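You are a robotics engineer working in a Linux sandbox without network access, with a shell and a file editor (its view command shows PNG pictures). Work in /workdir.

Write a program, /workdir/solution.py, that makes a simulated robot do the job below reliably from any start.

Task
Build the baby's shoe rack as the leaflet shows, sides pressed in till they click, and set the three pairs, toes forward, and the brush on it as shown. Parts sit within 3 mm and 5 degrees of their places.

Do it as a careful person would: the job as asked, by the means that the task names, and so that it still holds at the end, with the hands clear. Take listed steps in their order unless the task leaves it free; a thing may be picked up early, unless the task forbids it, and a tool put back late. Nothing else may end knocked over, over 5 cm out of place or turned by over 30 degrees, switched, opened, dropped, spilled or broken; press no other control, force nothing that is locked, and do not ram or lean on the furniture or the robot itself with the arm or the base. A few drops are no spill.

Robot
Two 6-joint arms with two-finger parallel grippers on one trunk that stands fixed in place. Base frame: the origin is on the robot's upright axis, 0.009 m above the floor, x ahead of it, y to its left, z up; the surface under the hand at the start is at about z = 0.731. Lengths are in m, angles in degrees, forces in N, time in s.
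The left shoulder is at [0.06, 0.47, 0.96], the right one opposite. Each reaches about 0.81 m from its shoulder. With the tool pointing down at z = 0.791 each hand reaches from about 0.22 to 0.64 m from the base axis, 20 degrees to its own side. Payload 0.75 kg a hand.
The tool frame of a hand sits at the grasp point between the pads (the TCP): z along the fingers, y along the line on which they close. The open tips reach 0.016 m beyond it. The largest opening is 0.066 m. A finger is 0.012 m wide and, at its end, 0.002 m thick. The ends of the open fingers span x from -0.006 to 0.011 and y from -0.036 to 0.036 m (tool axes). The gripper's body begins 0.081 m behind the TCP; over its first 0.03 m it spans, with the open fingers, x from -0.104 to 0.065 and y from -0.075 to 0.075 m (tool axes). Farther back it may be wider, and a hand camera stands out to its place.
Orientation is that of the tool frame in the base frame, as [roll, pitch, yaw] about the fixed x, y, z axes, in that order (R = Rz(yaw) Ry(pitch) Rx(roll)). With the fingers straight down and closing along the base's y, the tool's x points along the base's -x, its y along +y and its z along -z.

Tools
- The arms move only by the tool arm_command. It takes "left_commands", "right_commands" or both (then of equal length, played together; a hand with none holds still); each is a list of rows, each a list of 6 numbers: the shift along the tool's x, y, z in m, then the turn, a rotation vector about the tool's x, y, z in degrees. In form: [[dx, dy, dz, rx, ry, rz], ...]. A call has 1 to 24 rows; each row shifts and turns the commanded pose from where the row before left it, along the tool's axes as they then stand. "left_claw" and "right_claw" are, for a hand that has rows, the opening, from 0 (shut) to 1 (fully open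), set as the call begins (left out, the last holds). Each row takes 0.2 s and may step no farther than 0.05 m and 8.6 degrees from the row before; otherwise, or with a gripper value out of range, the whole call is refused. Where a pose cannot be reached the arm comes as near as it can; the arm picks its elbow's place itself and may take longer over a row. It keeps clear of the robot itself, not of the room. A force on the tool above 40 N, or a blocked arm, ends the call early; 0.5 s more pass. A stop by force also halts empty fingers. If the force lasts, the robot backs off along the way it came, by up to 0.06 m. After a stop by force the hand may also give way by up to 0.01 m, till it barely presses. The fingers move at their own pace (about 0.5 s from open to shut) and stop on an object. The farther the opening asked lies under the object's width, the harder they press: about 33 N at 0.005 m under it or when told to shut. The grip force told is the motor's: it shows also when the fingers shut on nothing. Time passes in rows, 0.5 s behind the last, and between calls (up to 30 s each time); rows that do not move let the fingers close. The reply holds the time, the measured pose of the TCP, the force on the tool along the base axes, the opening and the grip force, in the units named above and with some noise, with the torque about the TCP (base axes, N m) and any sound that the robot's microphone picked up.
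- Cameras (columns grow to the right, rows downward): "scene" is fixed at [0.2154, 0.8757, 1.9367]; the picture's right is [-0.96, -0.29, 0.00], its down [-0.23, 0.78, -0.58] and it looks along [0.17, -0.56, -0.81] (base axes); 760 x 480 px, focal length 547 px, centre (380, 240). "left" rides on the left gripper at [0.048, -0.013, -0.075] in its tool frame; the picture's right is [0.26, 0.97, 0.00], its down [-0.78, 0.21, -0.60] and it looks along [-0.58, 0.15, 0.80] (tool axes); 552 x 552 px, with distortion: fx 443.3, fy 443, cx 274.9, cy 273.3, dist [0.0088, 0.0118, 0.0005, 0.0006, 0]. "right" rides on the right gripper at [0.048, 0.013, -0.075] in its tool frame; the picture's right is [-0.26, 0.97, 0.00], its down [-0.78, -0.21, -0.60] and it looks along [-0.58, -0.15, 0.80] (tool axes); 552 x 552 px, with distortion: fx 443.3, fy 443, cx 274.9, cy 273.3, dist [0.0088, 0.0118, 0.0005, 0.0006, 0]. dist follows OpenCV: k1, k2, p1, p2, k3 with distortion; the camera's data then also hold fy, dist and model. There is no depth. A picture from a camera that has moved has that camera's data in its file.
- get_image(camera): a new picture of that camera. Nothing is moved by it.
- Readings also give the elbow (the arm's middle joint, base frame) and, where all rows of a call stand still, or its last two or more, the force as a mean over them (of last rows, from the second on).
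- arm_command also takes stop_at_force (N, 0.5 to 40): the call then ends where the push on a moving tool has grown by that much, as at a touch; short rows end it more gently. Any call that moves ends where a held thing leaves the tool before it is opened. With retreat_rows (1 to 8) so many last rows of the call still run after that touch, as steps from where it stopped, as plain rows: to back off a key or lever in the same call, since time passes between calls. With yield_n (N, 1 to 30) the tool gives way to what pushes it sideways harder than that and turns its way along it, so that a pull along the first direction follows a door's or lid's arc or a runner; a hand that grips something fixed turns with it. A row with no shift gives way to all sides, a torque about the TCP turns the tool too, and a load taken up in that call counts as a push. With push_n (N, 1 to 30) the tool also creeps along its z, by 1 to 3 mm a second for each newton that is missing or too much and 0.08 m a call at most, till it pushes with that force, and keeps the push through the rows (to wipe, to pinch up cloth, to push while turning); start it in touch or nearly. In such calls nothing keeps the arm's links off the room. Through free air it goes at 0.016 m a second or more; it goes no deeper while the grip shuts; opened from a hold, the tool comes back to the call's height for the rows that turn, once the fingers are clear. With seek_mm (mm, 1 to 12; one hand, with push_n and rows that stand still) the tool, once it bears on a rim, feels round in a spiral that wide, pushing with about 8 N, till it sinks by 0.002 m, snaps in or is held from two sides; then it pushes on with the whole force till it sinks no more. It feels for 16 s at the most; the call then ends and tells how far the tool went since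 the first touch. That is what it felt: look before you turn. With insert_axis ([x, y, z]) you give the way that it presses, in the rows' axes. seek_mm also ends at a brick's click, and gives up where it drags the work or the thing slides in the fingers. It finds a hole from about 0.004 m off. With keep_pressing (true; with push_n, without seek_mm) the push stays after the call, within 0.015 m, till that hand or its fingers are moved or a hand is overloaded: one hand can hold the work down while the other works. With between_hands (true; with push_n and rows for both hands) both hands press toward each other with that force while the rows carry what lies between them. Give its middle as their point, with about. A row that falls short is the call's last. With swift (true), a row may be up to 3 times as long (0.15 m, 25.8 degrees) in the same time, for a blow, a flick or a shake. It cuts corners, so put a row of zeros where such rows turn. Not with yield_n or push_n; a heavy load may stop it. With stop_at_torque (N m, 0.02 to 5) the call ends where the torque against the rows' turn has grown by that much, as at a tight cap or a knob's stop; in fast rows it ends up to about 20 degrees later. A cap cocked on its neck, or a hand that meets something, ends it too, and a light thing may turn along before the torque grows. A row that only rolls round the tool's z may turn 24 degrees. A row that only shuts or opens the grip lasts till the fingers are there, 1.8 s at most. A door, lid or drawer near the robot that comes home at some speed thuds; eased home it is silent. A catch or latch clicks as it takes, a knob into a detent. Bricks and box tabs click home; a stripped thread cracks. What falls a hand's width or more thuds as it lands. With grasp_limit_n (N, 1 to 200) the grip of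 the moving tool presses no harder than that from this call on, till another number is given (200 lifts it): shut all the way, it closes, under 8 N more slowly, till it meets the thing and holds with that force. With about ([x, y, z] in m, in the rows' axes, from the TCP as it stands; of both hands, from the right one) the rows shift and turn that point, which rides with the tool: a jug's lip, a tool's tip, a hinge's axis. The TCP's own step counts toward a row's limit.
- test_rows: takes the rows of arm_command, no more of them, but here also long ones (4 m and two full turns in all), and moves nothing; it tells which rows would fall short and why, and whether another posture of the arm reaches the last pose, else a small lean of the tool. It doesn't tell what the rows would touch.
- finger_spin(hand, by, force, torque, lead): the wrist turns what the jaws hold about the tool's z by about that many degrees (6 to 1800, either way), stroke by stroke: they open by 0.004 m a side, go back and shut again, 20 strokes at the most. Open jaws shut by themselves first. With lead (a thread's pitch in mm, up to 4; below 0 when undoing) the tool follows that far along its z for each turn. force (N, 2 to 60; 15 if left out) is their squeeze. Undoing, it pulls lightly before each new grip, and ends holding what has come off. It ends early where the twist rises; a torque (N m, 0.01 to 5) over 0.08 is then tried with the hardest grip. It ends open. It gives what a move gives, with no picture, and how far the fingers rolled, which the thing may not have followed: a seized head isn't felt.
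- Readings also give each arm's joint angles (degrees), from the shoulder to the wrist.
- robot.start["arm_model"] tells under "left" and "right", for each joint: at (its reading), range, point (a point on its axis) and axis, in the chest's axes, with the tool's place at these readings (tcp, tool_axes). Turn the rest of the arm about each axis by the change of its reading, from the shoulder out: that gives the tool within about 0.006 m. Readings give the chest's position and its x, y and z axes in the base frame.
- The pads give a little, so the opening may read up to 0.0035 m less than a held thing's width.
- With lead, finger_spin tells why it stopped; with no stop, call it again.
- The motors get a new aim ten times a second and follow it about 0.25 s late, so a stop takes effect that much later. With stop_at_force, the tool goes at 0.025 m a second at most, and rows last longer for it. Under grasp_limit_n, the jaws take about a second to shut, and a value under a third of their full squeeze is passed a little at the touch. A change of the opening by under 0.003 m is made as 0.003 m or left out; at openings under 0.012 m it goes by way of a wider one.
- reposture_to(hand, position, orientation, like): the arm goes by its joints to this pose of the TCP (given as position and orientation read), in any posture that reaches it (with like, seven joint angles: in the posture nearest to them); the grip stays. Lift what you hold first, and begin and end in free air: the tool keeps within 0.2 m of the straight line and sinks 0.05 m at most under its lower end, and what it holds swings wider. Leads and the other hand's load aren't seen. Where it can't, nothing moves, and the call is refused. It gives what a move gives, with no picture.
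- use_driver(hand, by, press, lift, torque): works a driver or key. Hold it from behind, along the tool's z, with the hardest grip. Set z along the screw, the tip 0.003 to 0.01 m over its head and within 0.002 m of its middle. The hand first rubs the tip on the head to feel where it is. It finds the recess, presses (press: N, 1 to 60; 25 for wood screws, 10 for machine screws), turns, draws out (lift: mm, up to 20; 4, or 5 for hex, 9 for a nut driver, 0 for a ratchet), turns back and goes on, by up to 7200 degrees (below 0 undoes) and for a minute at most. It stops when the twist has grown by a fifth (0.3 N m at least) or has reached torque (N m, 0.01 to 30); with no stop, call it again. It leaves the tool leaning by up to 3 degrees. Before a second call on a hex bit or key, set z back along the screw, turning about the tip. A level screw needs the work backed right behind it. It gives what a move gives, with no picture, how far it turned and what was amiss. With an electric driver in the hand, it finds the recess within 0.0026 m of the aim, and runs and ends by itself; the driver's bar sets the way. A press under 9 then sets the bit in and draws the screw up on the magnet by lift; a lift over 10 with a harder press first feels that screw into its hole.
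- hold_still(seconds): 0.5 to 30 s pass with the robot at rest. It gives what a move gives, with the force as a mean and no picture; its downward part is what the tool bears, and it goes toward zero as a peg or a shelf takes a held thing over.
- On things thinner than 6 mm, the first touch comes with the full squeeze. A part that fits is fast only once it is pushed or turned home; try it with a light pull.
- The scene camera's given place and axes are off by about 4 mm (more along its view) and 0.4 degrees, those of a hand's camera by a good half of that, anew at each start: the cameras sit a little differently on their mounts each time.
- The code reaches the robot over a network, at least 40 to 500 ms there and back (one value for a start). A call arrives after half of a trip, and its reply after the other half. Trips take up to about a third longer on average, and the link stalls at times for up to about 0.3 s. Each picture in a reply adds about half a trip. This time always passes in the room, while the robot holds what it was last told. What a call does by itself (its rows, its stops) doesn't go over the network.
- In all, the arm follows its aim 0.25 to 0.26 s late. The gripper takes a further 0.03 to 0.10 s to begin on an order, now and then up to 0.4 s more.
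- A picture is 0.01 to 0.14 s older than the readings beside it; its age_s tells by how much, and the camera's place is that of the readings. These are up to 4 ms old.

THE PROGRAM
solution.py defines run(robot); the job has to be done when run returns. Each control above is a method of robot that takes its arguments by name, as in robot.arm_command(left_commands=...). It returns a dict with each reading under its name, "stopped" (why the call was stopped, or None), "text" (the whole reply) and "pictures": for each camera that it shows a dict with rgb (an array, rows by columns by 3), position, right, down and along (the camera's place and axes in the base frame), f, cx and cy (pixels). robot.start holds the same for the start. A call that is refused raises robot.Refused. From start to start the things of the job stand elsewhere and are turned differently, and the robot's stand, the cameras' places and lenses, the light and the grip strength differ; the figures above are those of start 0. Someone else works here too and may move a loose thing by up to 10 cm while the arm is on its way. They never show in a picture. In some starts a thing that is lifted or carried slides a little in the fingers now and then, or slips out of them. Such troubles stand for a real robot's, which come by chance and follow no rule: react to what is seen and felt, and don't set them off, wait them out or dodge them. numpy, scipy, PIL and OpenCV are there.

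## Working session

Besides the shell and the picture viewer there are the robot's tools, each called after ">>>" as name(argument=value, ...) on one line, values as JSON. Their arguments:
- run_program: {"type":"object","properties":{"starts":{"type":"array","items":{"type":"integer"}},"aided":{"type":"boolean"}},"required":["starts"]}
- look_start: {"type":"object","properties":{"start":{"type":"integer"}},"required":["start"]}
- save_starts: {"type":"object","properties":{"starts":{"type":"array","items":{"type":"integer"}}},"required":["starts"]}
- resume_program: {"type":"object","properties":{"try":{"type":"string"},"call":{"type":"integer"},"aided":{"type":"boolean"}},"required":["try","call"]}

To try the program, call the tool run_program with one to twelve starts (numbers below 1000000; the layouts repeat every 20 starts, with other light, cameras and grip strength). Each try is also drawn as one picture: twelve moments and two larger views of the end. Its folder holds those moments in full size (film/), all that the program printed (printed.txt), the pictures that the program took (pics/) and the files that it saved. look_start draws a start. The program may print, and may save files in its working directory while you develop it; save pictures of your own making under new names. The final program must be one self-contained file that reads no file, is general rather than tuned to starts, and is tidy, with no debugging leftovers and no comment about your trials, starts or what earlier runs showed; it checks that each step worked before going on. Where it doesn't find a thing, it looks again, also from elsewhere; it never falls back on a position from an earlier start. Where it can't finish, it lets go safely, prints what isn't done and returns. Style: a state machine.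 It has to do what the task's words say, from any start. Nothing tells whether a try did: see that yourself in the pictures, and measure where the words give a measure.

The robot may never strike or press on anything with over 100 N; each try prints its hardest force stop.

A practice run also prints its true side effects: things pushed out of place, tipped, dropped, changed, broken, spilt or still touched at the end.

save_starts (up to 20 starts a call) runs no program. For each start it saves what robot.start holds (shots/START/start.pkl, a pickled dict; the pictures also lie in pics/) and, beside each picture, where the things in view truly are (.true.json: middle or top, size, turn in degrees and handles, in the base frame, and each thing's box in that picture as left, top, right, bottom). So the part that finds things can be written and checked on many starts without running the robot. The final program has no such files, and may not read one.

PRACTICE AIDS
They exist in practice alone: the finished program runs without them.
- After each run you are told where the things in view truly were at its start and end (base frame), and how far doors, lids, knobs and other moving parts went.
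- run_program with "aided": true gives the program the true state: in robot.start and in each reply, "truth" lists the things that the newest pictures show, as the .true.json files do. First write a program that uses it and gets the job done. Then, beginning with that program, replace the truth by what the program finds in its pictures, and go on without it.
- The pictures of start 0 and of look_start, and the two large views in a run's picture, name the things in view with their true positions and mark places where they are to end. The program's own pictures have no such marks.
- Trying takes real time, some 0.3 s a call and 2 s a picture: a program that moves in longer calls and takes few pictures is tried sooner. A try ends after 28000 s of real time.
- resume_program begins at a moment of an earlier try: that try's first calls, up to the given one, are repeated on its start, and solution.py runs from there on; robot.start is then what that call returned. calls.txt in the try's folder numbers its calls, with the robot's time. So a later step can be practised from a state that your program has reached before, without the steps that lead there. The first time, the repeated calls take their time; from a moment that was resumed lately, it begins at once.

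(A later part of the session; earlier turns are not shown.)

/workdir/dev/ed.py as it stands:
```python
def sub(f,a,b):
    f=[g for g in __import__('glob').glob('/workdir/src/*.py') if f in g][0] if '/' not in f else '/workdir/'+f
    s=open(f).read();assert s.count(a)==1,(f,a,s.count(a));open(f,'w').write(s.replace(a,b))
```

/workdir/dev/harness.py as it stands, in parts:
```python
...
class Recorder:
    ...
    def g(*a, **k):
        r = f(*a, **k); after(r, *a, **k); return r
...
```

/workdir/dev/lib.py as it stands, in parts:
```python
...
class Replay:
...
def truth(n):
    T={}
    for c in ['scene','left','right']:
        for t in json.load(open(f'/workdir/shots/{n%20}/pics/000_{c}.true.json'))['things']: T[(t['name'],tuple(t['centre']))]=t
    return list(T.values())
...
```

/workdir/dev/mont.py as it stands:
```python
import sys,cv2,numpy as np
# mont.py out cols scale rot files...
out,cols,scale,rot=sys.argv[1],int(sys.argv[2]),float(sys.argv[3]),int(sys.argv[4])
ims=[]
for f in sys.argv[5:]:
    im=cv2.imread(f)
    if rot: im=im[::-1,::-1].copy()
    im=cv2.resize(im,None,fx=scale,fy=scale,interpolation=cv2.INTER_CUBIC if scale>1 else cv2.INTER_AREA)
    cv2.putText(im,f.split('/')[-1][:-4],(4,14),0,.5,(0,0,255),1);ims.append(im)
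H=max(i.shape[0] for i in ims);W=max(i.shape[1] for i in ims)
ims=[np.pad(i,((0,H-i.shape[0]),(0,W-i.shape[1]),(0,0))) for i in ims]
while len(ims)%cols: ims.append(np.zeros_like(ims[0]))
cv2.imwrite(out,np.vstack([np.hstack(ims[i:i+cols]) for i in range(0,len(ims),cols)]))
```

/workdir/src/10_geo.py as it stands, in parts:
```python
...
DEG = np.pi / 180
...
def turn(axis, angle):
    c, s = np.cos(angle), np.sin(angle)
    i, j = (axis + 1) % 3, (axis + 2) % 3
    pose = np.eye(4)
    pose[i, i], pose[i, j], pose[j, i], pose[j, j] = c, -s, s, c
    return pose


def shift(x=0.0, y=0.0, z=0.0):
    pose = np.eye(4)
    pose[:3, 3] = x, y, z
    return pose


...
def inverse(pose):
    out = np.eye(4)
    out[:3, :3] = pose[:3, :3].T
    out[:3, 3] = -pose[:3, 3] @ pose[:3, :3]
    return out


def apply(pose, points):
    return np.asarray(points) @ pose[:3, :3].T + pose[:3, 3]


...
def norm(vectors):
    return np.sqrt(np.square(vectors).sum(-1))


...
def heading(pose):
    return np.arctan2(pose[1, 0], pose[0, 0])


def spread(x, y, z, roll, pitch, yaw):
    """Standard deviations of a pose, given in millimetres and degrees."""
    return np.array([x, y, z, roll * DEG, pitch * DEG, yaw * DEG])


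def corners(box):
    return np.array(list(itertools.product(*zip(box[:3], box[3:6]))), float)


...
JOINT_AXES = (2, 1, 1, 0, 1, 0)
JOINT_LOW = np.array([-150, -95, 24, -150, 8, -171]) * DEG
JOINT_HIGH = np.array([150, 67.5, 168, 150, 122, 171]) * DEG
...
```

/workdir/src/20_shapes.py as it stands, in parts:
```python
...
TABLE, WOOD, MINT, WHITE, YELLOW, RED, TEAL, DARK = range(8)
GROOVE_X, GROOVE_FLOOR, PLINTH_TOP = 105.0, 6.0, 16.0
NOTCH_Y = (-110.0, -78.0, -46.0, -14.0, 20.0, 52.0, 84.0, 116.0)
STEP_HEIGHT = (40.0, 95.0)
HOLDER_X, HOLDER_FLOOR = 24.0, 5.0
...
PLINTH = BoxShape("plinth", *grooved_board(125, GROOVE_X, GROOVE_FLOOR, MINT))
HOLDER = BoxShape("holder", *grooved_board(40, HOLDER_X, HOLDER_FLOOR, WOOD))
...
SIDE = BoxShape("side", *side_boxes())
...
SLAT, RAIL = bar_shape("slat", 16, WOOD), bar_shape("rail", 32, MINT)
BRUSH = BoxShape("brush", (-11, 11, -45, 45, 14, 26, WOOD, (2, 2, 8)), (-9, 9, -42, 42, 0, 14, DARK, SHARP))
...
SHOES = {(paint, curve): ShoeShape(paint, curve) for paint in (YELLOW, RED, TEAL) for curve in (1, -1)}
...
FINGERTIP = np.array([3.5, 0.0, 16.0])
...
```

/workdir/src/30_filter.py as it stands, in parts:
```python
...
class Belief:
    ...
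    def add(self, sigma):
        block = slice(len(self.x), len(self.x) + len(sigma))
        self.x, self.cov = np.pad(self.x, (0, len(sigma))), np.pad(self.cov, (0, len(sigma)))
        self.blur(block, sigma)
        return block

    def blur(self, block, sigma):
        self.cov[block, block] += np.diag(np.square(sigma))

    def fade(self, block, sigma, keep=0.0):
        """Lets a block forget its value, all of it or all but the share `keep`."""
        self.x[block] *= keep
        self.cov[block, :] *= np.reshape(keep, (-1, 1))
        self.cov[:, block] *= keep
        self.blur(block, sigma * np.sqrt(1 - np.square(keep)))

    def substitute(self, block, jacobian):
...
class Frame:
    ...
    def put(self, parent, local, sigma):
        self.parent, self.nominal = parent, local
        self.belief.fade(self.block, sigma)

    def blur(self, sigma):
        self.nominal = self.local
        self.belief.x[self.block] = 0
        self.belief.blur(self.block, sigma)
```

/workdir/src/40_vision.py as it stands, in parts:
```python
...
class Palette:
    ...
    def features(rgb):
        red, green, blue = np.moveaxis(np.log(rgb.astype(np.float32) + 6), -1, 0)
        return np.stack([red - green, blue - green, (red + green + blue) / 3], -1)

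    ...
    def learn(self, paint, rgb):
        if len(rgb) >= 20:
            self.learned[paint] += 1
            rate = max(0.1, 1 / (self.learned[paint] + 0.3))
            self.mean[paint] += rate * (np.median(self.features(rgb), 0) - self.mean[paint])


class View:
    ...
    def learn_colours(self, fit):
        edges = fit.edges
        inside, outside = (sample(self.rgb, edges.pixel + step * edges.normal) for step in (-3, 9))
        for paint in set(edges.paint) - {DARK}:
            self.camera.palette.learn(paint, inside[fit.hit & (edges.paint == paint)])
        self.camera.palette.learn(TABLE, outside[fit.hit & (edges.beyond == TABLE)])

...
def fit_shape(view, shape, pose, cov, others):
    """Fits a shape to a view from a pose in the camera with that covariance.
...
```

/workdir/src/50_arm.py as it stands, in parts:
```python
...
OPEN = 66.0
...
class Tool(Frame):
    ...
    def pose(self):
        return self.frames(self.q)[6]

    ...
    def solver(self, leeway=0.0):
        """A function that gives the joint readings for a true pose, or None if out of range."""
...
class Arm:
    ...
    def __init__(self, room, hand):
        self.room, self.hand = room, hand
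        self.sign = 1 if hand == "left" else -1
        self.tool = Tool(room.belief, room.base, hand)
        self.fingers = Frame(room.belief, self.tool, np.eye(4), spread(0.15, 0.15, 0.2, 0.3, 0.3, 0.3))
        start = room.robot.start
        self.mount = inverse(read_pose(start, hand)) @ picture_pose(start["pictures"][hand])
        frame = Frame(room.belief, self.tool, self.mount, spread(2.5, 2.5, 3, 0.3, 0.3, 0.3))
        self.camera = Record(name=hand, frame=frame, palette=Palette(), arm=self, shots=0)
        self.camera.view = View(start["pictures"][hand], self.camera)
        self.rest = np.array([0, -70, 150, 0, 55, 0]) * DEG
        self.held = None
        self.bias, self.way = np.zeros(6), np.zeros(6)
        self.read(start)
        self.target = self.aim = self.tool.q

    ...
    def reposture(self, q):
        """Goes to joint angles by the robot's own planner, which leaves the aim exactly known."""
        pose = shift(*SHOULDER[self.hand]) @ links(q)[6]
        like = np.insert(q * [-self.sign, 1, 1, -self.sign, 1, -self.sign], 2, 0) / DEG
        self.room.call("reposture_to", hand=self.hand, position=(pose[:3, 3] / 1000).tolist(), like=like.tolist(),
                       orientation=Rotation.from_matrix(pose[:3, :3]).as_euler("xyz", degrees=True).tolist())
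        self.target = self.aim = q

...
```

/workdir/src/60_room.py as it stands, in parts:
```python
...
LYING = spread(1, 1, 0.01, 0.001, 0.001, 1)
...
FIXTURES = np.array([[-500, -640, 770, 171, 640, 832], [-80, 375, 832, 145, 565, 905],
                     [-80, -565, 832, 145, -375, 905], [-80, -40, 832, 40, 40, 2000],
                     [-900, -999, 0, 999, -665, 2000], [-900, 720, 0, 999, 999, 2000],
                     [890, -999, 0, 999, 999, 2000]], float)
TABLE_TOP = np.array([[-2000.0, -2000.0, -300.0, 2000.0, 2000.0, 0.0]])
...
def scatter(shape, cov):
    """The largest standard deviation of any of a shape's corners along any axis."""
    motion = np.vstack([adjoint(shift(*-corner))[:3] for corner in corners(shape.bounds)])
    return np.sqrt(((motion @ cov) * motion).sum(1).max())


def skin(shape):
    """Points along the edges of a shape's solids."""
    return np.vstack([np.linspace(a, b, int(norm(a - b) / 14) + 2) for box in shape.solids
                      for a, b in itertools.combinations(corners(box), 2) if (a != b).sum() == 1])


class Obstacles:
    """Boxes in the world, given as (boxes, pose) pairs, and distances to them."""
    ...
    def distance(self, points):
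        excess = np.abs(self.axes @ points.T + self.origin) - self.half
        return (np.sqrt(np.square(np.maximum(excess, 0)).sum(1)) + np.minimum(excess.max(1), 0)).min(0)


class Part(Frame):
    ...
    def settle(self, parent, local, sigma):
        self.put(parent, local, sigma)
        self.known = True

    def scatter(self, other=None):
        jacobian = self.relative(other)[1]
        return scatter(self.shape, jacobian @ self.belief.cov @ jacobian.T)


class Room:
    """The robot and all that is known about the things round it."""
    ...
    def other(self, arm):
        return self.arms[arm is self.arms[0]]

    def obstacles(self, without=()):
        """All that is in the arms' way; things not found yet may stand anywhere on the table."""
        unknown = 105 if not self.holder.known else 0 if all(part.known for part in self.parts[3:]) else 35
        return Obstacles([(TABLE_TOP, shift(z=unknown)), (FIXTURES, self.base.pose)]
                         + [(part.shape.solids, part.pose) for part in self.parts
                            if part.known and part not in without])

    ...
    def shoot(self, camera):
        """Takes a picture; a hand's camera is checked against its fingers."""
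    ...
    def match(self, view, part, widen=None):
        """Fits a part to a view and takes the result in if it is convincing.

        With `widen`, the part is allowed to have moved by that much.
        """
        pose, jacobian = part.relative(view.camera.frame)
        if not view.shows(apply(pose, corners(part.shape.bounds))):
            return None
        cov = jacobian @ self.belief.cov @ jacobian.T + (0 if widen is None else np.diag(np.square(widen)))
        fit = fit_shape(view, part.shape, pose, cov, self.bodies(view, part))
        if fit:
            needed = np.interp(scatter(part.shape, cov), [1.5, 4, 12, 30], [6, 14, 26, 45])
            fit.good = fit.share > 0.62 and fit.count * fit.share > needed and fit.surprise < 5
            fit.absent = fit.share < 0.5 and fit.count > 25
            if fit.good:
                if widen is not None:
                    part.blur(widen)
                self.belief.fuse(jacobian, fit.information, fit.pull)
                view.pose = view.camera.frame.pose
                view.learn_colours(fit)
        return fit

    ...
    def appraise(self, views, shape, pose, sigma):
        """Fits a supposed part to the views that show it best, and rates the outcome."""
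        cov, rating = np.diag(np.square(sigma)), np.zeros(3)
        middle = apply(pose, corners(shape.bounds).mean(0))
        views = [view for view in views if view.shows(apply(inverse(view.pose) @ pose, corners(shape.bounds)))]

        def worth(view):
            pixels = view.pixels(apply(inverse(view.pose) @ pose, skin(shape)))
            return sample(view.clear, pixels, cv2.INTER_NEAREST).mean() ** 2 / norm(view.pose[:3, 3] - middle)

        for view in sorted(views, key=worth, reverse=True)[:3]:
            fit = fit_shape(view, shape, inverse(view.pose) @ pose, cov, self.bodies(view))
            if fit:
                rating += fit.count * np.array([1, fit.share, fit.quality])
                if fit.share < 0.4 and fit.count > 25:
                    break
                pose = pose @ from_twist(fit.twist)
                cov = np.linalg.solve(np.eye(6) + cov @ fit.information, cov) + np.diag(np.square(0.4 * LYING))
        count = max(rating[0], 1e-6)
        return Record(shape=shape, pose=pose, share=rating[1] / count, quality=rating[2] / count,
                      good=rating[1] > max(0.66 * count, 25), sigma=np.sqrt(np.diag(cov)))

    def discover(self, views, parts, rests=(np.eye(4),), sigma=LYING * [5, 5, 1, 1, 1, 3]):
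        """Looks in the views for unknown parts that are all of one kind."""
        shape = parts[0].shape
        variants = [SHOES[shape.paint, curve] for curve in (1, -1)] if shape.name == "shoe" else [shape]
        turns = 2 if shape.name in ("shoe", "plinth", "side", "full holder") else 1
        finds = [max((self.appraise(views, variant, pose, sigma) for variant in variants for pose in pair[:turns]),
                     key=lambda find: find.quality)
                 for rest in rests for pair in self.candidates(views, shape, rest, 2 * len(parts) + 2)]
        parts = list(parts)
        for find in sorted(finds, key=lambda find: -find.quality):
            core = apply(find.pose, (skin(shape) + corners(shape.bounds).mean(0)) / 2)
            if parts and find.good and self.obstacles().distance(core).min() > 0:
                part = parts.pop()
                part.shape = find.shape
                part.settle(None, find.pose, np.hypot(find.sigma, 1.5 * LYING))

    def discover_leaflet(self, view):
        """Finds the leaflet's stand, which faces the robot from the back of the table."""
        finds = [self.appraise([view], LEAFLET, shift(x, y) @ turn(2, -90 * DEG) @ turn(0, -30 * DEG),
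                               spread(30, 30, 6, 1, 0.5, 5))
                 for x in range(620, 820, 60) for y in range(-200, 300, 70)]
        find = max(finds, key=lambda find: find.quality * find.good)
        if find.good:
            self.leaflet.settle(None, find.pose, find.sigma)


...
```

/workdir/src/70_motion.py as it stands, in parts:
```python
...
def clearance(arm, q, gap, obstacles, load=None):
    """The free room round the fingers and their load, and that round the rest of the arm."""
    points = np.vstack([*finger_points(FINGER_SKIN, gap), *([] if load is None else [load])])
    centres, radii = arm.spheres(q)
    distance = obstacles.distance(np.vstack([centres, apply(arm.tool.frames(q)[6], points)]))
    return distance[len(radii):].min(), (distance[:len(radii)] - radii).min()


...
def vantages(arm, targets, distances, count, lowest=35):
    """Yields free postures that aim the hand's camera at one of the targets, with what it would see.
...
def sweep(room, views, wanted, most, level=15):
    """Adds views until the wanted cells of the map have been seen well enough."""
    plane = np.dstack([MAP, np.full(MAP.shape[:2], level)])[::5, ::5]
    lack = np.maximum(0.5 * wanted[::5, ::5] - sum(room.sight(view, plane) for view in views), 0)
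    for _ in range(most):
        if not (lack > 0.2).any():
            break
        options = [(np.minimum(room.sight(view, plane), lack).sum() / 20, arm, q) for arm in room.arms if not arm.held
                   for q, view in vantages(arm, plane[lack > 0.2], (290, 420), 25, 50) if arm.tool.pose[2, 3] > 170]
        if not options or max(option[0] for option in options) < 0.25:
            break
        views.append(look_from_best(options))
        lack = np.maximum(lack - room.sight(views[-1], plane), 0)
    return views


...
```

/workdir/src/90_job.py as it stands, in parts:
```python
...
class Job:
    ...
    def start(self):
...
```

```bash
cd /workdir && for s in 1 3 8 9 12 13 14 18; do grep -v "joints allow" runs/010_start$s/notes.txt | sed 's/  view//' | tr '\n' ' ' | cut -c1-250; echo; done; python3 dev/mont.py /tmp/a.png 4 0.45 0 runs/010_start1/v000*.jpg runs/010_start1/v0011.jpg
```

```text
[3 5] plinth False [0. 0. 0.] 0.00 [3 5] leaflet False [0. 0. 0.] [5 11]  l  [7 14]  l  [9 16]  l  [11 18]  l  [13 21]  l  [15 23]  l  [17 25]  l  [19 28]  l  [21 30]  l  [23 32]  l  [25 34]  l  [27 38]  l  [29 40]  l  [31 42]  l  

[3 5] plinth False [0. 0. 0.] 0.00 [3 5] leaflet True [719.75 -45.11   2.06] [5 11]  l  [7 13]  l  [9 15]  l  [11 17]  l  [13 19]  l  [15 20]  l  [17 22]  l  [19 24]  l  [21 26]  l  [23 28]  l  [25 30]  l  [27 32]  l  [29 33]  l  [31 35]  l  

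[3 5] plinth False [0. 0. 0.] 0.00 [3 5] leaflet True [723.28  73.58   2.64] [5 12]  l  [7 15]  l  [9 18]  l  [11 21]  l  [13 23]  l  [15 26]  l  [17 29]  l  [19 32]  l  [21 35]  l  [23 38]  l  [25 40]  l  [27 43]  l  [29 46]  l  [31 48]  l  

[2 6] EXTRA {'stopped': 'stopped (right hand): the arm was blocked (upper arm on something outside); the commanded pose is now the measured one', 'hardest press of base, trunk or arm so far': '35 N', 'stops so far': 1, 'stopped (right hand)': 'the ar

[3 6] plinth False [0. 0. 0.] 0.00 [3 6] leaflet True [709.85  -9.18 -21.17] [5 12]  l  [7 16]  l  [9 19]  l  [11 22]  l  [13 25]  l  [15 28]  l  [17 31]  l  [19 34]  l  [21 38]  l  [23 40]  l  [25 43]  l  [27 46]  l  [29 49]  l  [31 52]  l  

[3 5] plinth False [0. 0. 0.] 0.00 [3 5] leaflet True [746.96  45.33 -39.88] [5 12]  l  [7 15]  l  [9 18]  l  [11 20]  l  [13 23]  l  [15 26]  l  [17 28]  l  [19 31]  l  [21 34]  l  [23 37]  l  [25 39]  l  [27 42]  l  [29 44]  l  [31 47]  l  

[3 6] plinth False [0. 0. 0.] 0.00 [3 6] leaflet True [675.02  57.54 -21.22] [5 12]  l  [7 14]  l  [9 18]  l  [11 20]  l  [13 23]  l  [15 26]  l  [17 28]  l  [19 31]  l  [21 34]  l  [23 36]  l  [25 39]  l  [27 42]  l  [29 45]  l  [31 47]  l  

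[3 5] plinth False [0. 0. 0.] 0.00 [3 5] leaflet False [0. 0. 0.] [5 10]  l  [7 12]  l  [9 15]  l  [11 17]  l  [13 19]  l  [15 21]  l  [17 23]  l  [19 25]  l  [21 28]  l  [23 30]  l  [25 31]  l  [27 34]  l  [29 36]  l  [31 37]  l  
```

View /tmp/a.png

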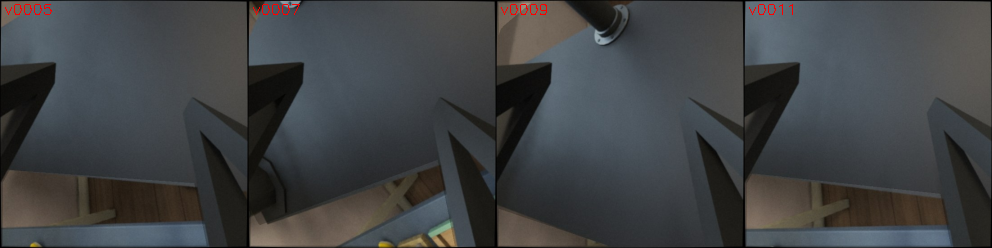

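```bash
cd /workdir && sed -n 1,3p runs/010_start9/notes.txt | cut -c1-600; python3 dev/mont.py /tmp/a.png 3 0.66 0 runs/010_start{9,1,3,8,13,14}/pics/*[1-9]_scene.png; cd dev; python3 -c "
from lib import *
for n in range(20):
    s=pickle.load(open(f'../shots/{n}/start.pkl','rb'));print(n,s['left_elbow'],s['right_elbow'],s['left_position'],s['right_position'],np.array(s['pictures']['scene']['position']))"
```

```text
[2 6] EXTRA {'stopped': 'stopped (right hand): the arm was blocked (upper arm on something outside); the commanded pose is now the measured one', 'hardest press of base, trunk or arm so far': '35 N', 'stops so far': 1, 'stopped (right hand)': 'the arm was blocked (upper arm on something outside); the commanded pose is now the measured one'}
[3 6] plinth False [0. 0. 0.] 0.00
[3 6] leaflet True [776.27  37.62   0.85]
0 [0.1161, 0.4481, 1.26] [0.2019, -0.3179, 1.1838] [0.3864, 0.3427, 1.0045] [0.4025, -0.1038, 0.9602] [0.215 0.876 1.937]
1 [0.13, 0.4109, 1.2519] [0.1491, -0.3022, 1.1998] [0.3549, 0.2204, 1.0599] [0.2844, -0.0467, 1.06] [-0.563  0.943  2.033]
2 [0.1299, 0.3841, 1.2451] [0.1409, -0.3679, 1.237] [0.3174, 0.1561, 1.0424] [0.3246, -0.1379, 1.0074] [-0.533  0.927  2.104]
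3 [0.148, 0.3579, 1.231] [0.1568, -0.382, 1.2361] [0.3302, 0.1259, 1.0163] [0.373, -0.1865, 0.9846] [0.411 1.062 1.683]
4 [0.143, 0.3979, 1.245] [0.129, -0.3482, 1.2321] [0.3632, 0.2066, 0.9921] [0.2738, -0.0923, 1.0588] [-0.217  0.964  2.256]
5 [0.1409, 0.426, 1.2518] [0.1459, -0.3091, 1.2061] [0.4009, 0.2851, 1.0635] [0.2832, -0.0522, 1.054] [-0.504  0.8    2.263]
6 [0.1521, 0.3881, 1.24] [0.1271, -0.3531, 1.2352] [0.3708, 0.1931, 1.0061] [0.2713, -0.0991, 1.0764] [-0.353  0.801  2.267]
7 [0.117, 0.372, 1.2442] [0.1509, -0.352, 1.2271] [0.2647, 0.1184, 1.0843] [0.3316, -0.1195, 1.0083] [-0.011 -0.565  1.768]
8 [0.137, 0.3331, 1.2217] [0.1449, -0.3949, 1.2438] [0.2783, 0.0775, 1.0685] [0.3662, -0.1995, 1.0239] [0.005 0.973 1.735]
9 [0.152, 0.387, 1.24] [0.146, -0.311, 1.207] [0.3703, 0.1924, 0.9965] [0.2827, -0.0574, 1.0717] [0.434 0.667 1.71 ]
10 [0.144, 0.3971, 1.245] [0.1449, -0.3109, 1.207] [0.364, 0.2048, 1.0021] [0.2825, -0.0512, 1.0373] [-0.051  0.651  1.66 ]
11 [0.1531, 0.387, 1.239] [0.1648, -0.3289, 1.2109] [0.3715, 0.1912, 1.0018] [0.3408, -0.093, 1.0302] [-0.278  0.896  2.286]
12 [0.1609, 0.4089, 1.2419] [0.14, -0.3228, 1.2161] [0.4125, 0.2566, 1.0033] [0.2807, -0.0644, 1.0481] [0.085 0.636 1.749]
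13 [0.12, 0.366, 1.241] [0.149, -0.3569, 1.2299] [0.2677, 0.1125, 1.0766] [0.3307, -0.1239, 1.033] [ 0.4   -0.607  1.712]
14 [0.1519, 0.4269, 1.248] [0.1799, -0.294, 1.1801] [0.4142, 0.3067, 0.9848] [0.3473, -0.0511, 0.9706] [-0.169  1.176  2.197]
15 [0.162, 0.421, 1.2441] [0.1609, -0.2629, 1.1609] [0.4234, 0.2971, 0.9813] [0.2871, -0.0049, 1.0309] [-0.19   1.202  2.098]
16 [0.1642, 0.3752, 1.231] [0.1571, -0.3418, 1.2201] [0.3778, 0.1773, 0.982] [0.335, -0.1088, 0.9925] [-0.222  1.048  1.596]
17 [0.178, 0.4, 1.2329] [0.1831, -0.2931, 1.177] [0.4294, 0.25, 0.9975] [0.3475, -0.0549, 1.0334] [-0.194  1.063  2.224]
18 [0.151, 0.3889, 1.2401] [0.1161, -0.512, 1.258] [0.371, 0.1923, 1.02] [0.3514, -0.686, 1.026] [-0.943  1.3    2.176]
19 [0.118, 0.3999, 1.2521] [0.1561, -0.3449, 1.2229] [0.3084, 0.1747, 1.0732] [0.334, -0.1121, 0.9913] [ 0.046 -0.6    1.75 ]
```

View /tmp/a.png

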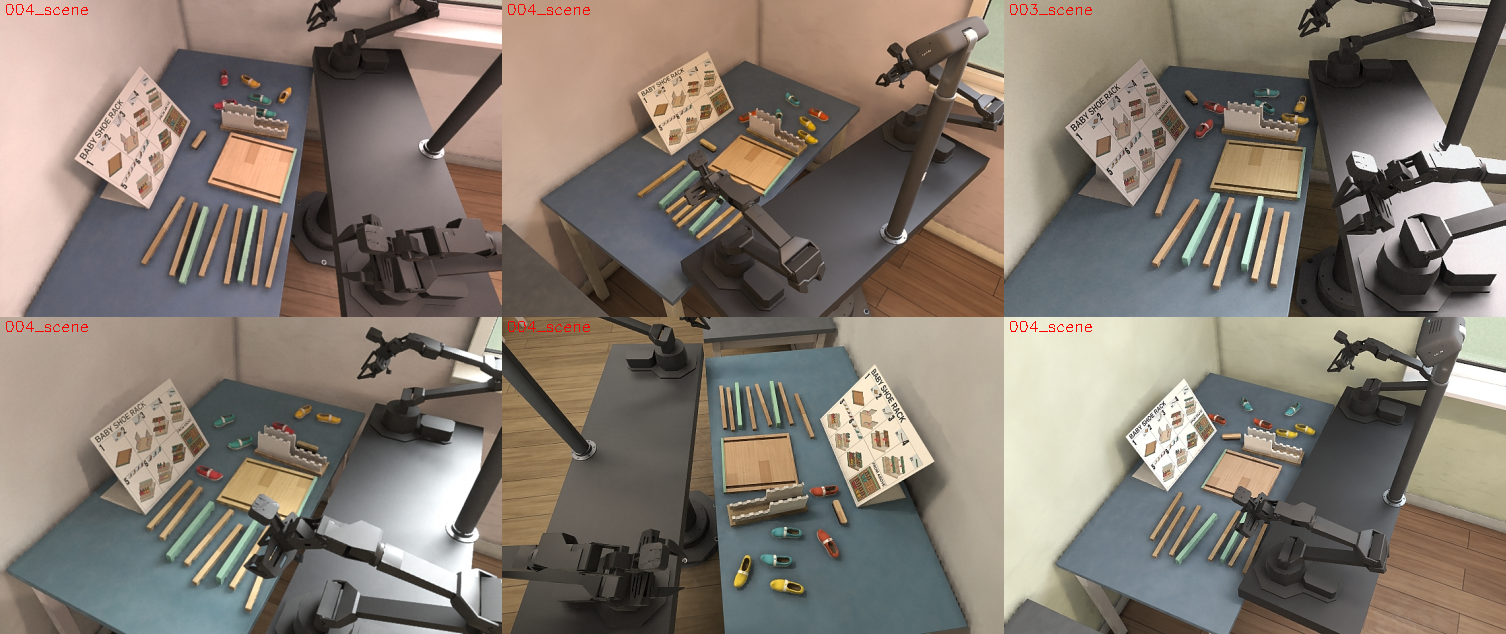

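```bash
cd /workdir/dev && python3 - <<'EOF'
from ed import sub
sub('10_geo','[-150, -95, 24,','[-150, -35, 24,')
sub('50_arm','np.array([0, -70, 150, 0, 55, 0]) * DEG','np.array([13 + 27 * self.sign, -30, 135, 0, 60, 0]) * DEG')
sub('60_room','[-900, 720, 0, 999, 999, 2000]','[-900, 790, 0, 999, 999, 2000]')
sub('10_geo','''def corners(box):''','''def covariance(sigma, pose):
    """The covariance in a pose's own axes, for standard deviations along its parent's axes."""
    root = np.kron(np.eye(2), pose[:3, :3].T) * sigma
    return root @ root.T


def corners(box):''')
sub('30_filter','''        self.blur(block, sigma)
        return block

    def blur(self, block, sigma):
        self.cov[block, block] += np.diag(np.square(sigma))

    def fade(self, block, sigma, keep=0.0):
        """Lets a block forget its value, all of it or all but the share `keep`."""
        self.x[block] *= keep
        self.cov[block, :] *= np.reshape(keep, (-1, 1))
        self.cov[:, block] *= keep
        self.blur(block, sigma * np.sqrt(1 - np.square(keep)))
''','''        self.fade(block, sigma)
        return block

    def fade(self, block, sigma, keep=0.0):
        """Lets a block forget its value, all of it or all but the share `keep`."""
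        self.x[block] *= keep
        self.cov[block, :] *= keep
        self.cov[:, block] *= keep
        self.cov[block, block] += np.diag(np.square(sigma)) * (1 - keep ** 2)
''')
sub('30_filter','''        self.belief.fade(self.block, sigma)

    def blur(self, sigma):
        self.nominal = self.local
        self.belief.x[self.block] = 0
        self.belief.blur(self.block, sigma)''','''        self.belief.fade(self.block, np.zeros(6))
        self.blur(sigma)

    def blur(self, sigma):
        """Adds doubt, given along the parent's axes."""
        self.nominal = self.local
        self.belief.x[self.block] = 0
        self.belief.cov[self.block, self.block] += covariance(sigma, self.nominal)''')
sub('60_room','(0 if widen is None else np.diag(np.square(widen)))','(0 if widen is None else covariance(widen, part.local))')
sub('60_room','cov, rating = np.diag(np.square(sigma)), np.zeros(3)','cov, rating = covariance(sigma, pose), np.zeros(3)')
sub('60_room','cov) + np.diag(np.square(0.4 * LYING))','cov) + covariance(0.4 * LYING, pose)')
sub('60_room',''', quality=rating[2] / count,
                      good=rating[1] > max(0.66 * count, 25), sigma=np.sqrt(np.diag(cov)))''',''', quality=rating[2] / count,
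                      good=rating[1] > max(0.66 * count, 25), scatter=scatter(shape, cov))''')
sub('60_room','''            if parts and find.good and self.obstacles().distance(core).min() > 0:''','''            if parts and find.good and Obstacles(self.solids()).distance(core).min() > 0:''')
sub('60_room','''np.hypot(find.sigma, 1.5 * LYING))''','''LYING * [1 + find.scatter, 1 + find.scatter, 1, 1, 1, 1.5])''')
sub('60_room','''    def obstacles(self, without=()):
''','''    def solids(self, without=()):
        return [(FIXTURES, self.base.pose)] + [(part.shape.solids, part.pose) for part in self.parts
                                               if part.known and part not in without]

    def obstacles(self, without=()):
''')
sub('60_room','''        return Obstacles([(TABLE_TOP, shift(z=unknown)), (FIXTURES, self.base.pose)]
                         + [(part.shape.solids, part.pose) for part in self.parts
                            if part.known and part not in without])''','''        return Obstacles([(TABLE_TOP, shift(z=unknown))] + self.solids(without))''')
sub('60_room','self.leaflet.settle(None, find.pose, find.sigma)','self.leaflet.settle(None, find.pose, LYING)')
sub('60_room','spread(30, 30, 6, 1, 0.5, 5)','spread(30, 30, 3, 0.5, 0.5, 5)')
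sub('40_vision','''            self.mean[paint] += rate * (np.median(self.features(rgb), 0) - self.mean[paint])
''','''            change = rate * (np.median(self.features(rgb), 0) - self.mean[paint])
            self.mean[paint] += change
            if paint in (TABLE, WOOD, MINT):
                self.mean[self.learned == 0] += change / 3
''')
sub('70_motion','''for q, view in vantages(arm, plane[lack > 0.2], (290, 420), 25, 50) if arm.tool.pose[2, 3] > 170]''','''for q, view in vantages(arm, plane[lack > 0.2], (290, 420), 25, 50)
                   if arm.tool.pose[2, 3] > 170 and arm.tool.pose[0, 3] < 640]''')
EOF
cat > d1.py <<'EOF'
from lib import *
for n in (1,3,8,9,12,13,14,18):
    rp=Replay(f'010_start{n}');R=Room(rp);tr=truth(n)
    for a in R.arms: a.reposture(a.rest)
    v=R.shoot(R.scene);R.discover([v],[R.plinth],sigma=LYING*[8,8,1,1,1,3]);P=R.plinth.pose
    v.learn_colours(fit_shape(v,PLINTH,inverse(v.pose)@P,np.diag(LYING**2),[]))
    t=time.time();R.discover_leaflet(v)
    print(n,R.plinth.known,(P[:2,3]-np.array(tr[0]['centre'][:2])*1e3).round(),round(heading(P)/DEG-tr[0]['yaw']),R.leaflet.known,R.leaflet.pose[:3,3].round(),time.time()-t)
EOF
python3 d1.py
```

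```text
1 True [ 13. -10.] 0 True [756.  87.   1.] 0.600506067276001
3 True [  2. -11.] 1 True [722. -46.  -0.] 1.278055191040039
8 True [5. 3.] 0 True [725.  71.  -0.] 1.0349109172821045
9 True [11. -1.] 0 True [779.  44.   4.] 1.1806833744049072
12 True [ 1. -1.] 0 True [699.   1.  -4.] 1.1171727180480957
13 True [-5.  2.] 0 True [739.  19.  -1.] 1.1473309993743896
14 True [-10.  -3.] 0 True [664.  72.  -5.] 0.6928329467773438Traceback (most recent call last):
  File "/workdir/dev/d1.py", line 6, in <module>
    v.learn_colours(fit_shape(v,PLINTH,inverse(v.pose)@P,np.diag(LYING**2),[]))
    ~~~~~~~~~~~~~~~^^^^^^^^^^^^^^^^^^^^^^^^^^^^^^^^^^^^^^^^^^^^^^^^^^^^^^^^^^^^
  File "/workdir/src/40_vision.py", line 71, in learn_colours
    edges = fit.edges
            ^^^^^^^^^
AttributeError: 'NoneType' object has no attribute 'edges'
```

```bash
cd /workdir && python3 dev/mont.py /tmp/a.png 1 1 0 runs/010_start18/pics/*[1-9]_scene.png
```

```text
(no output)
```

View /tmp/a.png

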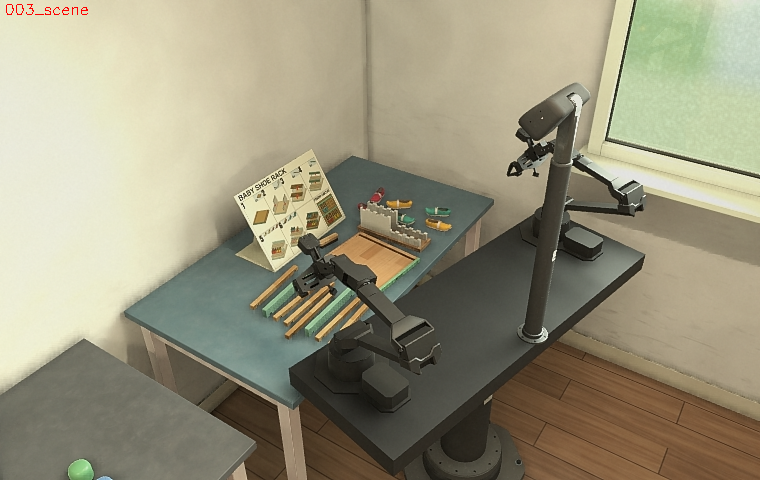

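```bash
cd /workdir && cat > src/75_plan.py <<'EOF'


# ---------------------------------------------------------------- planning

APPROACH = 60.0
TIER = GROOVE_FLOOR + np.array(STEP_HEIGHT)


class Slot:
    """A place on the plinth; `depth` is how far a part is guided on its way down into it."""

    def __init__(self, shape, x, y, z, depth=0.0):
        self.shape, self.depth = shape, depth
        turns = (0, np.pi) if shape in (SLAT, RAIL, BRUSH) else (0,)
        self.poses = [shift(x, y, z) @ turn(2, angle) for angle in turns]


def bar_slots(shape, notches):
    return [Slot(shape, 0, NOTCH_Y[notch], TIER[notch // 4] - 16, 16) for notch in notches]


def pair_slots(paint, x, y, z):
    return [Slot(SHOES[paint, curve], x - 24 * curve, y, z) for curve in (1, -1)]


STEPS = [[Slot(SIDE, x, 0, GROOVE_FLOOR, PLINTH_TOP - GROOVE_FLOOR) for x in (-GROOVE_X, GROOVE_X)],
         bar_slots(SLAT, (0, 1, 2, 4, 5, 6)),
         bar_slots(RAIL, (3, 7)),
         pair_slots(RED, -50, -76.5, TIER[0]) + pair_slots(YELLOW, 50, -76.5, TIER[0]),
         pair_slots(TEAL, -50, 53.5, TIER[1]) + [Slot(BRUSH, 50, 52, TIER[1])]]


def grasps_of(yaw, width, contacts, rolls=(0,)):
    """Ways to hold a part, handiest first; a contact is (x, y, z, cost) of the fingertips' middle."""
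    grasps = [Record(width=width, cost=contact[3] + (lean / 30) ** 2 + abs(roll) / 8,
                     tool=shift(*contact[:3]) @ turn(2, (yaw + flip) * DEG) @ turn(0, roll * DEG)
                     @ turn(1, (180 + lean) * DEG) @ shift(*-FINGERTIP))
              for contact in contacts for flip in (0, 180) for roll in rolls for lean in range(-50, 51, 10)]
    return sorted(grasps, key=lambda grasp: grasp.cost)


GRASPS = {"side": grasps_of(90, 10, [(0, 34, 72, 0), (0, 16, 72, 1), (0, 55, 72, 1.5)]),
          "slat": grasps_of(0, 16, [(0, 0, 7, 0), (-30, 0, 7, 1.5), (30, 0, 7, 1.5)]),
          "rail": grasps_of(0, 16, [(0, 0, 22, 0), (-25, 0, 22, 1.5), (25, 0, 22, 1.5)], (0, -8, 8)),
          "shoe": grasps_of(90, 28.5, [(0, 12, 11, 0), (0, 27, 11, 1)]),
          "brush": grasps_of(90, 22, [(0, 0, 18, 0), (0, -20, 18, 1), (0, 20, 18, 1)])}


def stance(arm, pose, grasp, obstacles):
    """What it costs an arm to take or leave a part in a pose, and how far to open; None if it can't."""
    tool, solve = pose @ grasp.tool, arm.tool.solver()
    low, high = solve(tool), solve(shift(z=APPROACH) @ tool)
    if low is None or high is None or np.abs(high - low).max() > 45 * DEG:
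        return None
    fingers, body = clearance(arm, low, grasp.width + 4, obstacles)
    if fingers < 1.5 or body < 4:
        return None
    body = min(body, *clearance(arm, high, OPEN, obstacles))
    if body < 4:
        return None
    margin, play = max((min(play, 4, 1.3 * clearance(arm, low, grasp.width + 2 * play, obstacles)[0]), play)
                       for play in (2, 3, 4.5, 7))
    strain = max(0, 45 - high[2] / DEG, 45 - low[2] / DEG) / 20 + max(0, 25 - min(low[4], high[4]) / DEG) / 15
    return Record(arm=arm, grasp=grasp, pose=pose, gap=grasp.width + 2 * play,
                  cost=grasp.cost / 2 + 0.6 * (4 - margin) + max(0, 20 - body) / 10 + strain)


def stances(arms, poses, grasps, obstacles):
    found = (stance(arm, pose, grasp, obstacles) for arm in arms for pose in poses for grasp in grasps)
    return sorted(filter(None, found), key=lambda option: option.cost)


def best_pair(firsts, poses, obstacles, limit=np.inf):
    """The cheapest (cost, first, second) that joins a stance to one with the same hold in one of the poses."""
    best = (limit, None, None)
    for first in firsts:
        for pose in poses if first.cost + first.grasp.cost / 2 < best[0] else ():
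            second = stance(first.arm, pose, first.grasp, obstacles)
            if second and first.cost + second.cost < best[0]:
                best = (first.cost + second.cost, first, second)
    return best


def resting_spots(room, part):
    """Yields free places where a part can wait for another hold: on the plinth, a tier or the table."""
    filled = sum(other.slot is not None for other in room.parts)
    plinth, uniform = room.plinth.pose, room.random.uniform
    others = Obstacles(room.solids([part]))
    outline = skin(part.shape)
    outline[:, 2] = np.maximum(outline[:, 2], 14)
    for attempt in range(1500):
        flip = turn(2, np.pi * room.random.integers(2))
        if attempt % 3 == 0 and filled < 2:
            pose = plinth @ shift(uniform(-50, 50), 0, PLINTH_TOP) @ turn(2, uniform(-90, 90) * DEG) @ flip
            room_needed = 12
        elif attempt % 3 == 0 and filled >= 10:
            y, z = ((-80, TIER[0]), (50, TIER[1]))[attempt % 2]
            pose, room_needed = plinth @ shift(uniform(-85, 85), y, z) @ turn(2, uniform(-35, 35) * DEG) @ flip, 3
        else:
            pose = shift(uniform(plinth[0, 3] - 90, 680), uniform(-450, 450)) @ turn(2, uniform(0, np.pi)) @ flip
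            room_needed = 12 if apply(pose, outline)[:, 0].min() > plinth[0, 3] - 135 else np.inf
        if others.distance(apply(pose, outline)).min() > room_needed:
            yield pose


def plan_move(room, part, slot):
    """The next move that brings a part to a slot, or to a spot from which it can be brought there."""
    obstacles, grasps = room.obstacles([part]), GRASPS[part.shape.name]
    goals = [room.plinth.pose @ pose for pose in slot.poses]
    takes = stances(room.arms, [part.pose], grasps, obstacles)
    cost, take, leave = best_pair(takes, goals, obstacles)
    move = Record(part=part, slot=slot, cost=cost, take=take, leave=leave)
    if takes and cost > DETOUR:
        leaves = stances(room.arms, goals, grasps, obstacles)
        for spot in itertools.islice(resting_spots(room, part), 150 if leaves else 0):
            there, take, leave = best_pair(takes[:40], [spot], obstacles, move.cost - DETOUR)
            if take:
                onward, final, _ = best_pair(leaves[:40], [spot], obstacles, move.cost - DETOUR - there)
                if final:
                    move = Record(part=part, slot=None, cost=there + onward + DETOUR, take=take, leave=leave)
    return move


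DETOUR = 3.5
EOF
cat > dev/p1.py <<'EOF'
from lib import *
def truth_room(n):
    st=pickle.load(open(f'/workdir/shots/{n}/start.pkl','rb'));tr=truth(n);R=Room(Record(start=st,get_image=lambda camera:st));R.base.nominal=shift(z=-tr[0]['foot_top_z'][0]*1e3)
    v=R.shoot(R.scene)
    for t in tr:
        nm=[k for k in('plinth','slat','rail','brush','shoe','side') if k in t['name']][0];c=[p for p in R.parts if p.shape.name==nm and not p.known]
        if nm!='side' and c: c[0].settle(None,shift(*np.array(t['centre'][:2])*1e3)@turn(2,(t['yaw']+180*(nm=='shoe'))*DEG),LYING)
    R.match(v,R.plinth);R.discover_leaflet(v)
    O=Obstacles(R.solids());R.holder.settle(None,max((shift(*R.plinth.pose[:3,3]+[x,y,0])@turn(2,a*DEG) for x in range(-60,61,15) for y in range(-230,-180,10) for a in range(-104,-73,3)),key=lambda P:O.distance(apply(P,skin(HOLDER))).min()),LYING)
    for side, x in zip(R.parts[3:5], (-HOLDER_X, HOLDER_X)): side.settle(R.holder, shift(x, 0, HOLDER_FLOOR), LYING)
    R.parts=[p for p in R.parts if p.known or p is R.leaflet]
    return R
def lean(g): return round(np.degrees(np.arccos(-g.tool[2,2])))
if __name__=='__main__':
  for n in map(int,sys.argv[1:]):
    R=truth_room(n);t=time.time();s=f'{n} L{int(R.leaflet.known)}:'
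    for step in STEPS:
        mid=np.mean([p.pose[:3,3] for p in R.parts if p.shape in [q.shape for q in step]],0)
        for slot in sorted(step,key=lambda q:-norm((R.plinth.pose@q.poses[0])[:3,3]-mid)):
            ps=[p for p in R.parts if p.shape is slot.shape and p.slot is None]
            for k in range(3 if ps else 0):
                m=min((plan_move(R,p,slot) for p in ps[:2]),key=lambda m:m.cost);ps=[m.part]
                if not m.take: s+=f' FAIL({slot.shape.name},{m.part.pose[:2,3].round()})';m.part.settle(None,R.plinth.pose@slot.poses[0],LYING);m.part.slot=slot;break
                m.part.settle(None,m.leave.pose,LYING);m.part.slot=m.slot
                s+=(' ' if k==0 else '>')+f'{m.take.arm.hand[0]}{lean(m.take.grasp)}'+(f'({m.cost:.0f})' if m.cost>2 and k==0 else '')+('' if m.slot else f'z{m.leave.pose[2,3]:.0f}')
                if m.slot: break
        s+=' |'
    print(s,round(time.time()-t),flush=True)
EOF
cd dev; (python3 p1.py $(seq 0 9) > /tmp/o1 &  python3 p1.py $(seq 10 19) > /tmp/o2; wait); cat /tmp/o1 /tmp/o2
```

```text
0 L1: l30 r10 | l0 l0 l0 l0 l10 l30 | l10 l8(3) | r0(4)z46>l0 r0(4)z46>l0 r30 r40(6)z101>l0 | r20(4)z101>l10 r20(5)z101>l10 r40(3) | 4
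1 L1: r30(4)z16>l0 r20 | l0 l0 l0 l10 l0 l10 | l20 l8(3) | r40(3) r20 FAIL(shoe,[ 676. -115.]) r0 | r40(5)z101>l0 r40(6)z101>l0 l30(4) | 4
2 L1: r10(4)z16>l0 r0 | l0 l0 l20 l0 l10 l10 | l20 l8(3) | FAIL(shoe,[ 304. -196.]) r0 r10 r0 | r30(5)z101>l10 r40(3) FAIL(brush,[629.  -1.]) | 4
3 L1: r0(4)z16>l0 r0 | l0 l0 l0 l10 FAIL(slat,[630. 271.]) FAIL(slat,[682.  87.]) | l40(2) l8(3) | r0(4)z46>l0 r10 r0 r10 | r0(5)z101>l30 r0(5)z101>l30 r20 | 4
4 L1: r0(4)z16>l0 r0 | l0 l0 l20 l0 l10 FAIL(slat,[647. 273.]) | l30 l8(3) | r0(4)z46>l0 r20 r0 r0 | r30(5)z101>l0 r10(5)z101>l30 FAIL(brush,[615.  39.]) | 4
5 L1: r0(4)z16>l0 r0 | l0 l0 l0 l0 l10 FAIL(slat,[591.  95.]) | l8(3) l10 | r0(4)z46>l0 r20 r10(4) r0 | r20(4)z101>l10 r20 | 4
6 L1: r10(4)z16>l10 r10 | l0 l30 l10 l20 l10 l0 | l30 l8(3) | r30 r10 r10 r20 | r20(8)z101>l40 r40(4) r30 | 4
7 L1: r0(4)z16>l0 r0 | l0 l0 l10 l0 l20 l10 | l20 l8(3) | r10 r0 r0 r0 | r20(4)z101>l0 r30 FAIL(brush,[581. -17.]) | 3
8 L1: r0(4)z16>l0 r0 | l0 l0 l0 l10 l20 FAIL(slat,[667. 206.]) | l30 l8(3) | r20 r0 FAIL(shoe,[627.  18.]) r0 | FAIL(shoe,[ 744. -306.]) r10(5)z0>r30 r10 | 3
9 L1: r20(4)z16>l0 r10 | l0 l40(3) l0 l20 FAIL(slat,[734. 320.]) FAIL(slat,[661. 345.]) | l50(5) l8(3) | r0(4)z46>l0 r0(4)z46>l0 r0(4)z46>l0 r0 | r30(6)z101>l30 r30(7)z101>l30 FAIL(brush,[672. -55.]) | 6
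10 L1: r0(4)z16>l0 r10 | l10 l0 l0 l10 l0 FAIL(slat,[209. 364.]) | l10 l8(3) | r0(4)z46>l0 r30 r20 r20 | FAIL(shoe,[640. -47.]) r20(4)z101>l10 l20(2) | 3
11 L1: r0(4)z16>l0 r0 | l0 l10 l0 l10 l0 | l20 l8(3) | r20 r0 r30 r0 | r20(4)z101>l0 r30(2) FAIL(brush,[613. -60.]) | 3
12 L1: r0(4)z16>l0 r0 | l0 l10 l0 l10 l30 FAIL(slat,[212. 291.]) | l8(3) l20 | r20(2) r0 r0 r30 | r20(4)z101>l0 r30 FAIL(brush,[ 610. -178.]) | 3
13 L1: r10(4)z16>l0 r0 | l0 l0 l30 l20 l0 l10 | l40 l8(3) | r20 r10 FAIL(shoe,[ 656. -327.]) FAIL(shoe,[ 669. -130.]) | r30(6)z101>l30 r40(4) FAIL(brush,[ 711. -217.]) | 4
14 L1: r10(4)z16>l0 r0 | l10 l0 l10 l0 l10 FAIL(slat,[216. 377.]) | l0 l8(3) | r10(4)z101>l0 r40(7)z101>l0 r0(4)z101>l10 r20(2) | r20(4)z101>l0 r20 r0 | 4
15 L1: l30 r10 | l0 l0 l0 l0 l0 l10 | l0 l8(3) | r0(4)z46>l0 r0(4)z46>l0 r20 r10 | r30(5)z101>l0 r20(4)z101>l0 FAIL(brush,[589. -26.]) | 4
16 L1: r10(4)z16>l0 r0 | l40(2) l0 l30 l20 l0 l10 | l41(4) l8(3) | r0(4)z46>l0 r20 r0 r0 | r20(6)z101>l40 r30(6)z101>l30 FAIL(brush,[665. -70.]) | 6
17 L1: r30(4)z16>l0 r10 | l0 l10 l0 l0 l0 l0 | l20 l8(3) | r0(4)z46>l0 r0(4)z46>l0 r20 r0 | r30(5)z101>l10 FAIL(shoe,[642.  32.]) r40(2) | 4
18 L1: r20(4)z16>l0 r20 | l30 l20 l0 l10 l0 l0 | l40 l8(3) | r10(4)z46>l0 r20 FAIL(shoe,[ 767. -289.]) r0 | r50(7)z101>l10 FAIL(brush,[660.  64.]) | 4
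19 L1: r10(4)z16>l0 r0 | l30 l20 l10 l0 l0 l0 | l40(2) l8(3) | r0(4)z46>l0 r20(2) r0 r0 | r20(6)z101>l30 r30(6)z101>l30 r30 | 4
```

```bash
cd /workdir/dev && cat > p2.py <<'EOF'
from p1 import *
def gs(yaw,width,contacts):
    G=[Record(width=width,cost=c[3]+(l/30)**2+abs(r)/2,l=l,r=r,c=c,tool=shift(*c[:3])@turn(2,(yaw+f)*DEG)@turn(0,r*DEG)@turn(1,(180+l)*DEG)@shift(*-FINGERTIP)) for c in contacts for f in(0,180) for r in range(-32,33,8) for l in range(-60,61,10)]
    return sorted(G,key=lambda g:g.cost)
G={'slat':gs(0,16,[(0,0,8,0),(-30,0,8,1.5),(30,0,8,1.5)]),'rail':gs(0,16,[(0,0,22,0),(-25,0,22,1.5),(25,0,22,1.5)]),'shoe':gs(90,28.5,[(0,12,11,0),(0,27,11,1),(0,-20,11,2)]),'brush':gs(90,22,[(0,0,18,0),(0,-25,18,1),(0,25,18,1)])}
for n in map(int,sys.argv[1:]):
    R=truth_room(n);P=R.plinth.pose;sl=sorted(STEPS[0],key=lambda q:-(P@q.poses[0])[1,3])+STEPS[1]+STEPS[2]
    for p in R.parts[5:]:
        if 240<p.pose[0,3]<560: continue
        out=[]
        for k in(10,0,1,2):
            O=Obstacles([(TABLE_TOP,np.eye(4))]+R.solids([p]+R.parts[3:3+min(k,2)])+[(q.shape.solids,P@q.poses[0]) for q in sl[:k]]);o=''
            for a in R.arms:
                s=next(filter(None,(stance(a,p.pose,g,O) for g in G[p.shape.name])),None)
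                if s: o+=f'{a.hand[0]}{abs(s.grasp.l)}/{abs(s.grasp.r)} '
            out.append(o or '-')
            if k==10 and any(f'{l}/0' in o for l in('l0','r0',10,20,30)): break
        else: print(n,p.shape.name,p.pose[:2,3].round(),'full:',out[0],'| 0:',out[1],'| 1:',out[2],'| 2:',out[3],flush=True)
EOF
(python3 p2.py $(seq 0 9) > /tmp/o1 &  python3 p2.py $(seq 10 19) > /tmp/o2; wait); cat /tmp/o1 /tmp/o2
```

```text
0 slat [602. 113.] full: - | 0: l30/0  | 1: l30/0  | 2: l30/0 
0 shoe [647. -98.] full: r40/0  | 0: r40/0  | 1: r40/0  | 2: r40/0 
1 shoe [ 676. -115.] full: r20/24  | 0: r20/24  | 1: r20/24  | 2: r20/24 
2 brush [629.  -1.] full: - | 0: r50/0  | 1: r50/0  | 2: -
3 slat [630. 271.] full: l0/8  | 0: l0/8  | 1: l0/8  | 2: l0/8 
3 slat [682.  87.] full: - | 0: - | 1: - | 2: -
4 slat [647. 273.] full: l0/8  | 0: l0/8  | 1: l0/8  | 2: l0/8 
4 brush [615.  39.] full: - | 0: l0/32 r50/0  | 1: l0/32 r50/0  | 2: l0/32 
5 slat [591.  95.] full: l10/16  | 0: l0/16  | 1: l0/16  | 2: l0/16 
7 brush [581. -17.] full: r40/32  | 0: l20/32 r30/0  | 1: l20/32 r30/0  | 2: l20/32 r40/0 
8 slat [667. 206.] full: l10/16  | 0: l10/16  | 1: l10/16  | 2: l10/16 
8 shoe [627.  18.] full: - | 0: l50/8  | 1: - | 2: -
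8 shoe [ 744. -306.] full: r40/8  | 0: r40/8  | 1: r40/8  | 2: r40/8 
9 slat [734. 320.] full: l0/32  | 0: l0/32  | 1: l0/32  | 2: l0/32 
9 slat [661. 345.] full: l0/8  | 0: l0/8  | 1: l0/8  | 2: l0/8 
9 brush [672. -55.] full: r40/16  | 0: r40/16  | 1: r40/16  | 2: r40/16 
10 slat [209. 364.] full: l0/16  | 0: l0/16  | 1: l0/16  | 2: l0/16 
10 shoe [640. -47.] full: - | 0: - | 1: - | 2: -
11 brush [613. -60.] full: r10/24  | 0: r10/24  | 1: r10/24  | 2: r10/24 
12 slat [212. 291.] full: l0/16  | 0: l0/16  | 1: l0/16  | 2: l0/16 
12 brush [ 610. -178.] full: r0/8  | 0: r0/8  | 1: r0/8  | 2: r0/8 
13 shoe [ 656. -327.] full: r0/8  | 0: r0/8  | 1: r0/8  | 2: r0/8 
13 shoe [ 669. -130.] full: r40/8  | 0: r40/0  | 1: r40/0  | 2: r40/0 
13 brush [ 711. -217.] full: r0/32  | 0: r0/32  | 1: r0/32  | 2: r0/32 
14 slat [216. 377.] full: l0/8  | 0: l0/8  | 1: l0/8  | 2: l0/8 
14 shoe [ 700. -195.] full: r40/0  | 0: r40/0  | 1: r40/0  | 2: r40/0 
15 brush [589. -26.] full: r0/32  | 0: l40/0 r0/32  | 1: l40/0 r0/32  | 2: l40/24 r0/32 
16 brush [665. -70.] full: r40/16  | 0: r40/0  | 1: r40/0  | 2: r40/16 
17 shoe [642.  32.] full: - | 0: - | 1: - | 2: -
18 shoe [ 767. -289.] full: - | 0: - | 1: - | 2: -
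18 brush [660.  64.] full: - | 0: l30/24  | 1: - | 2: -
```

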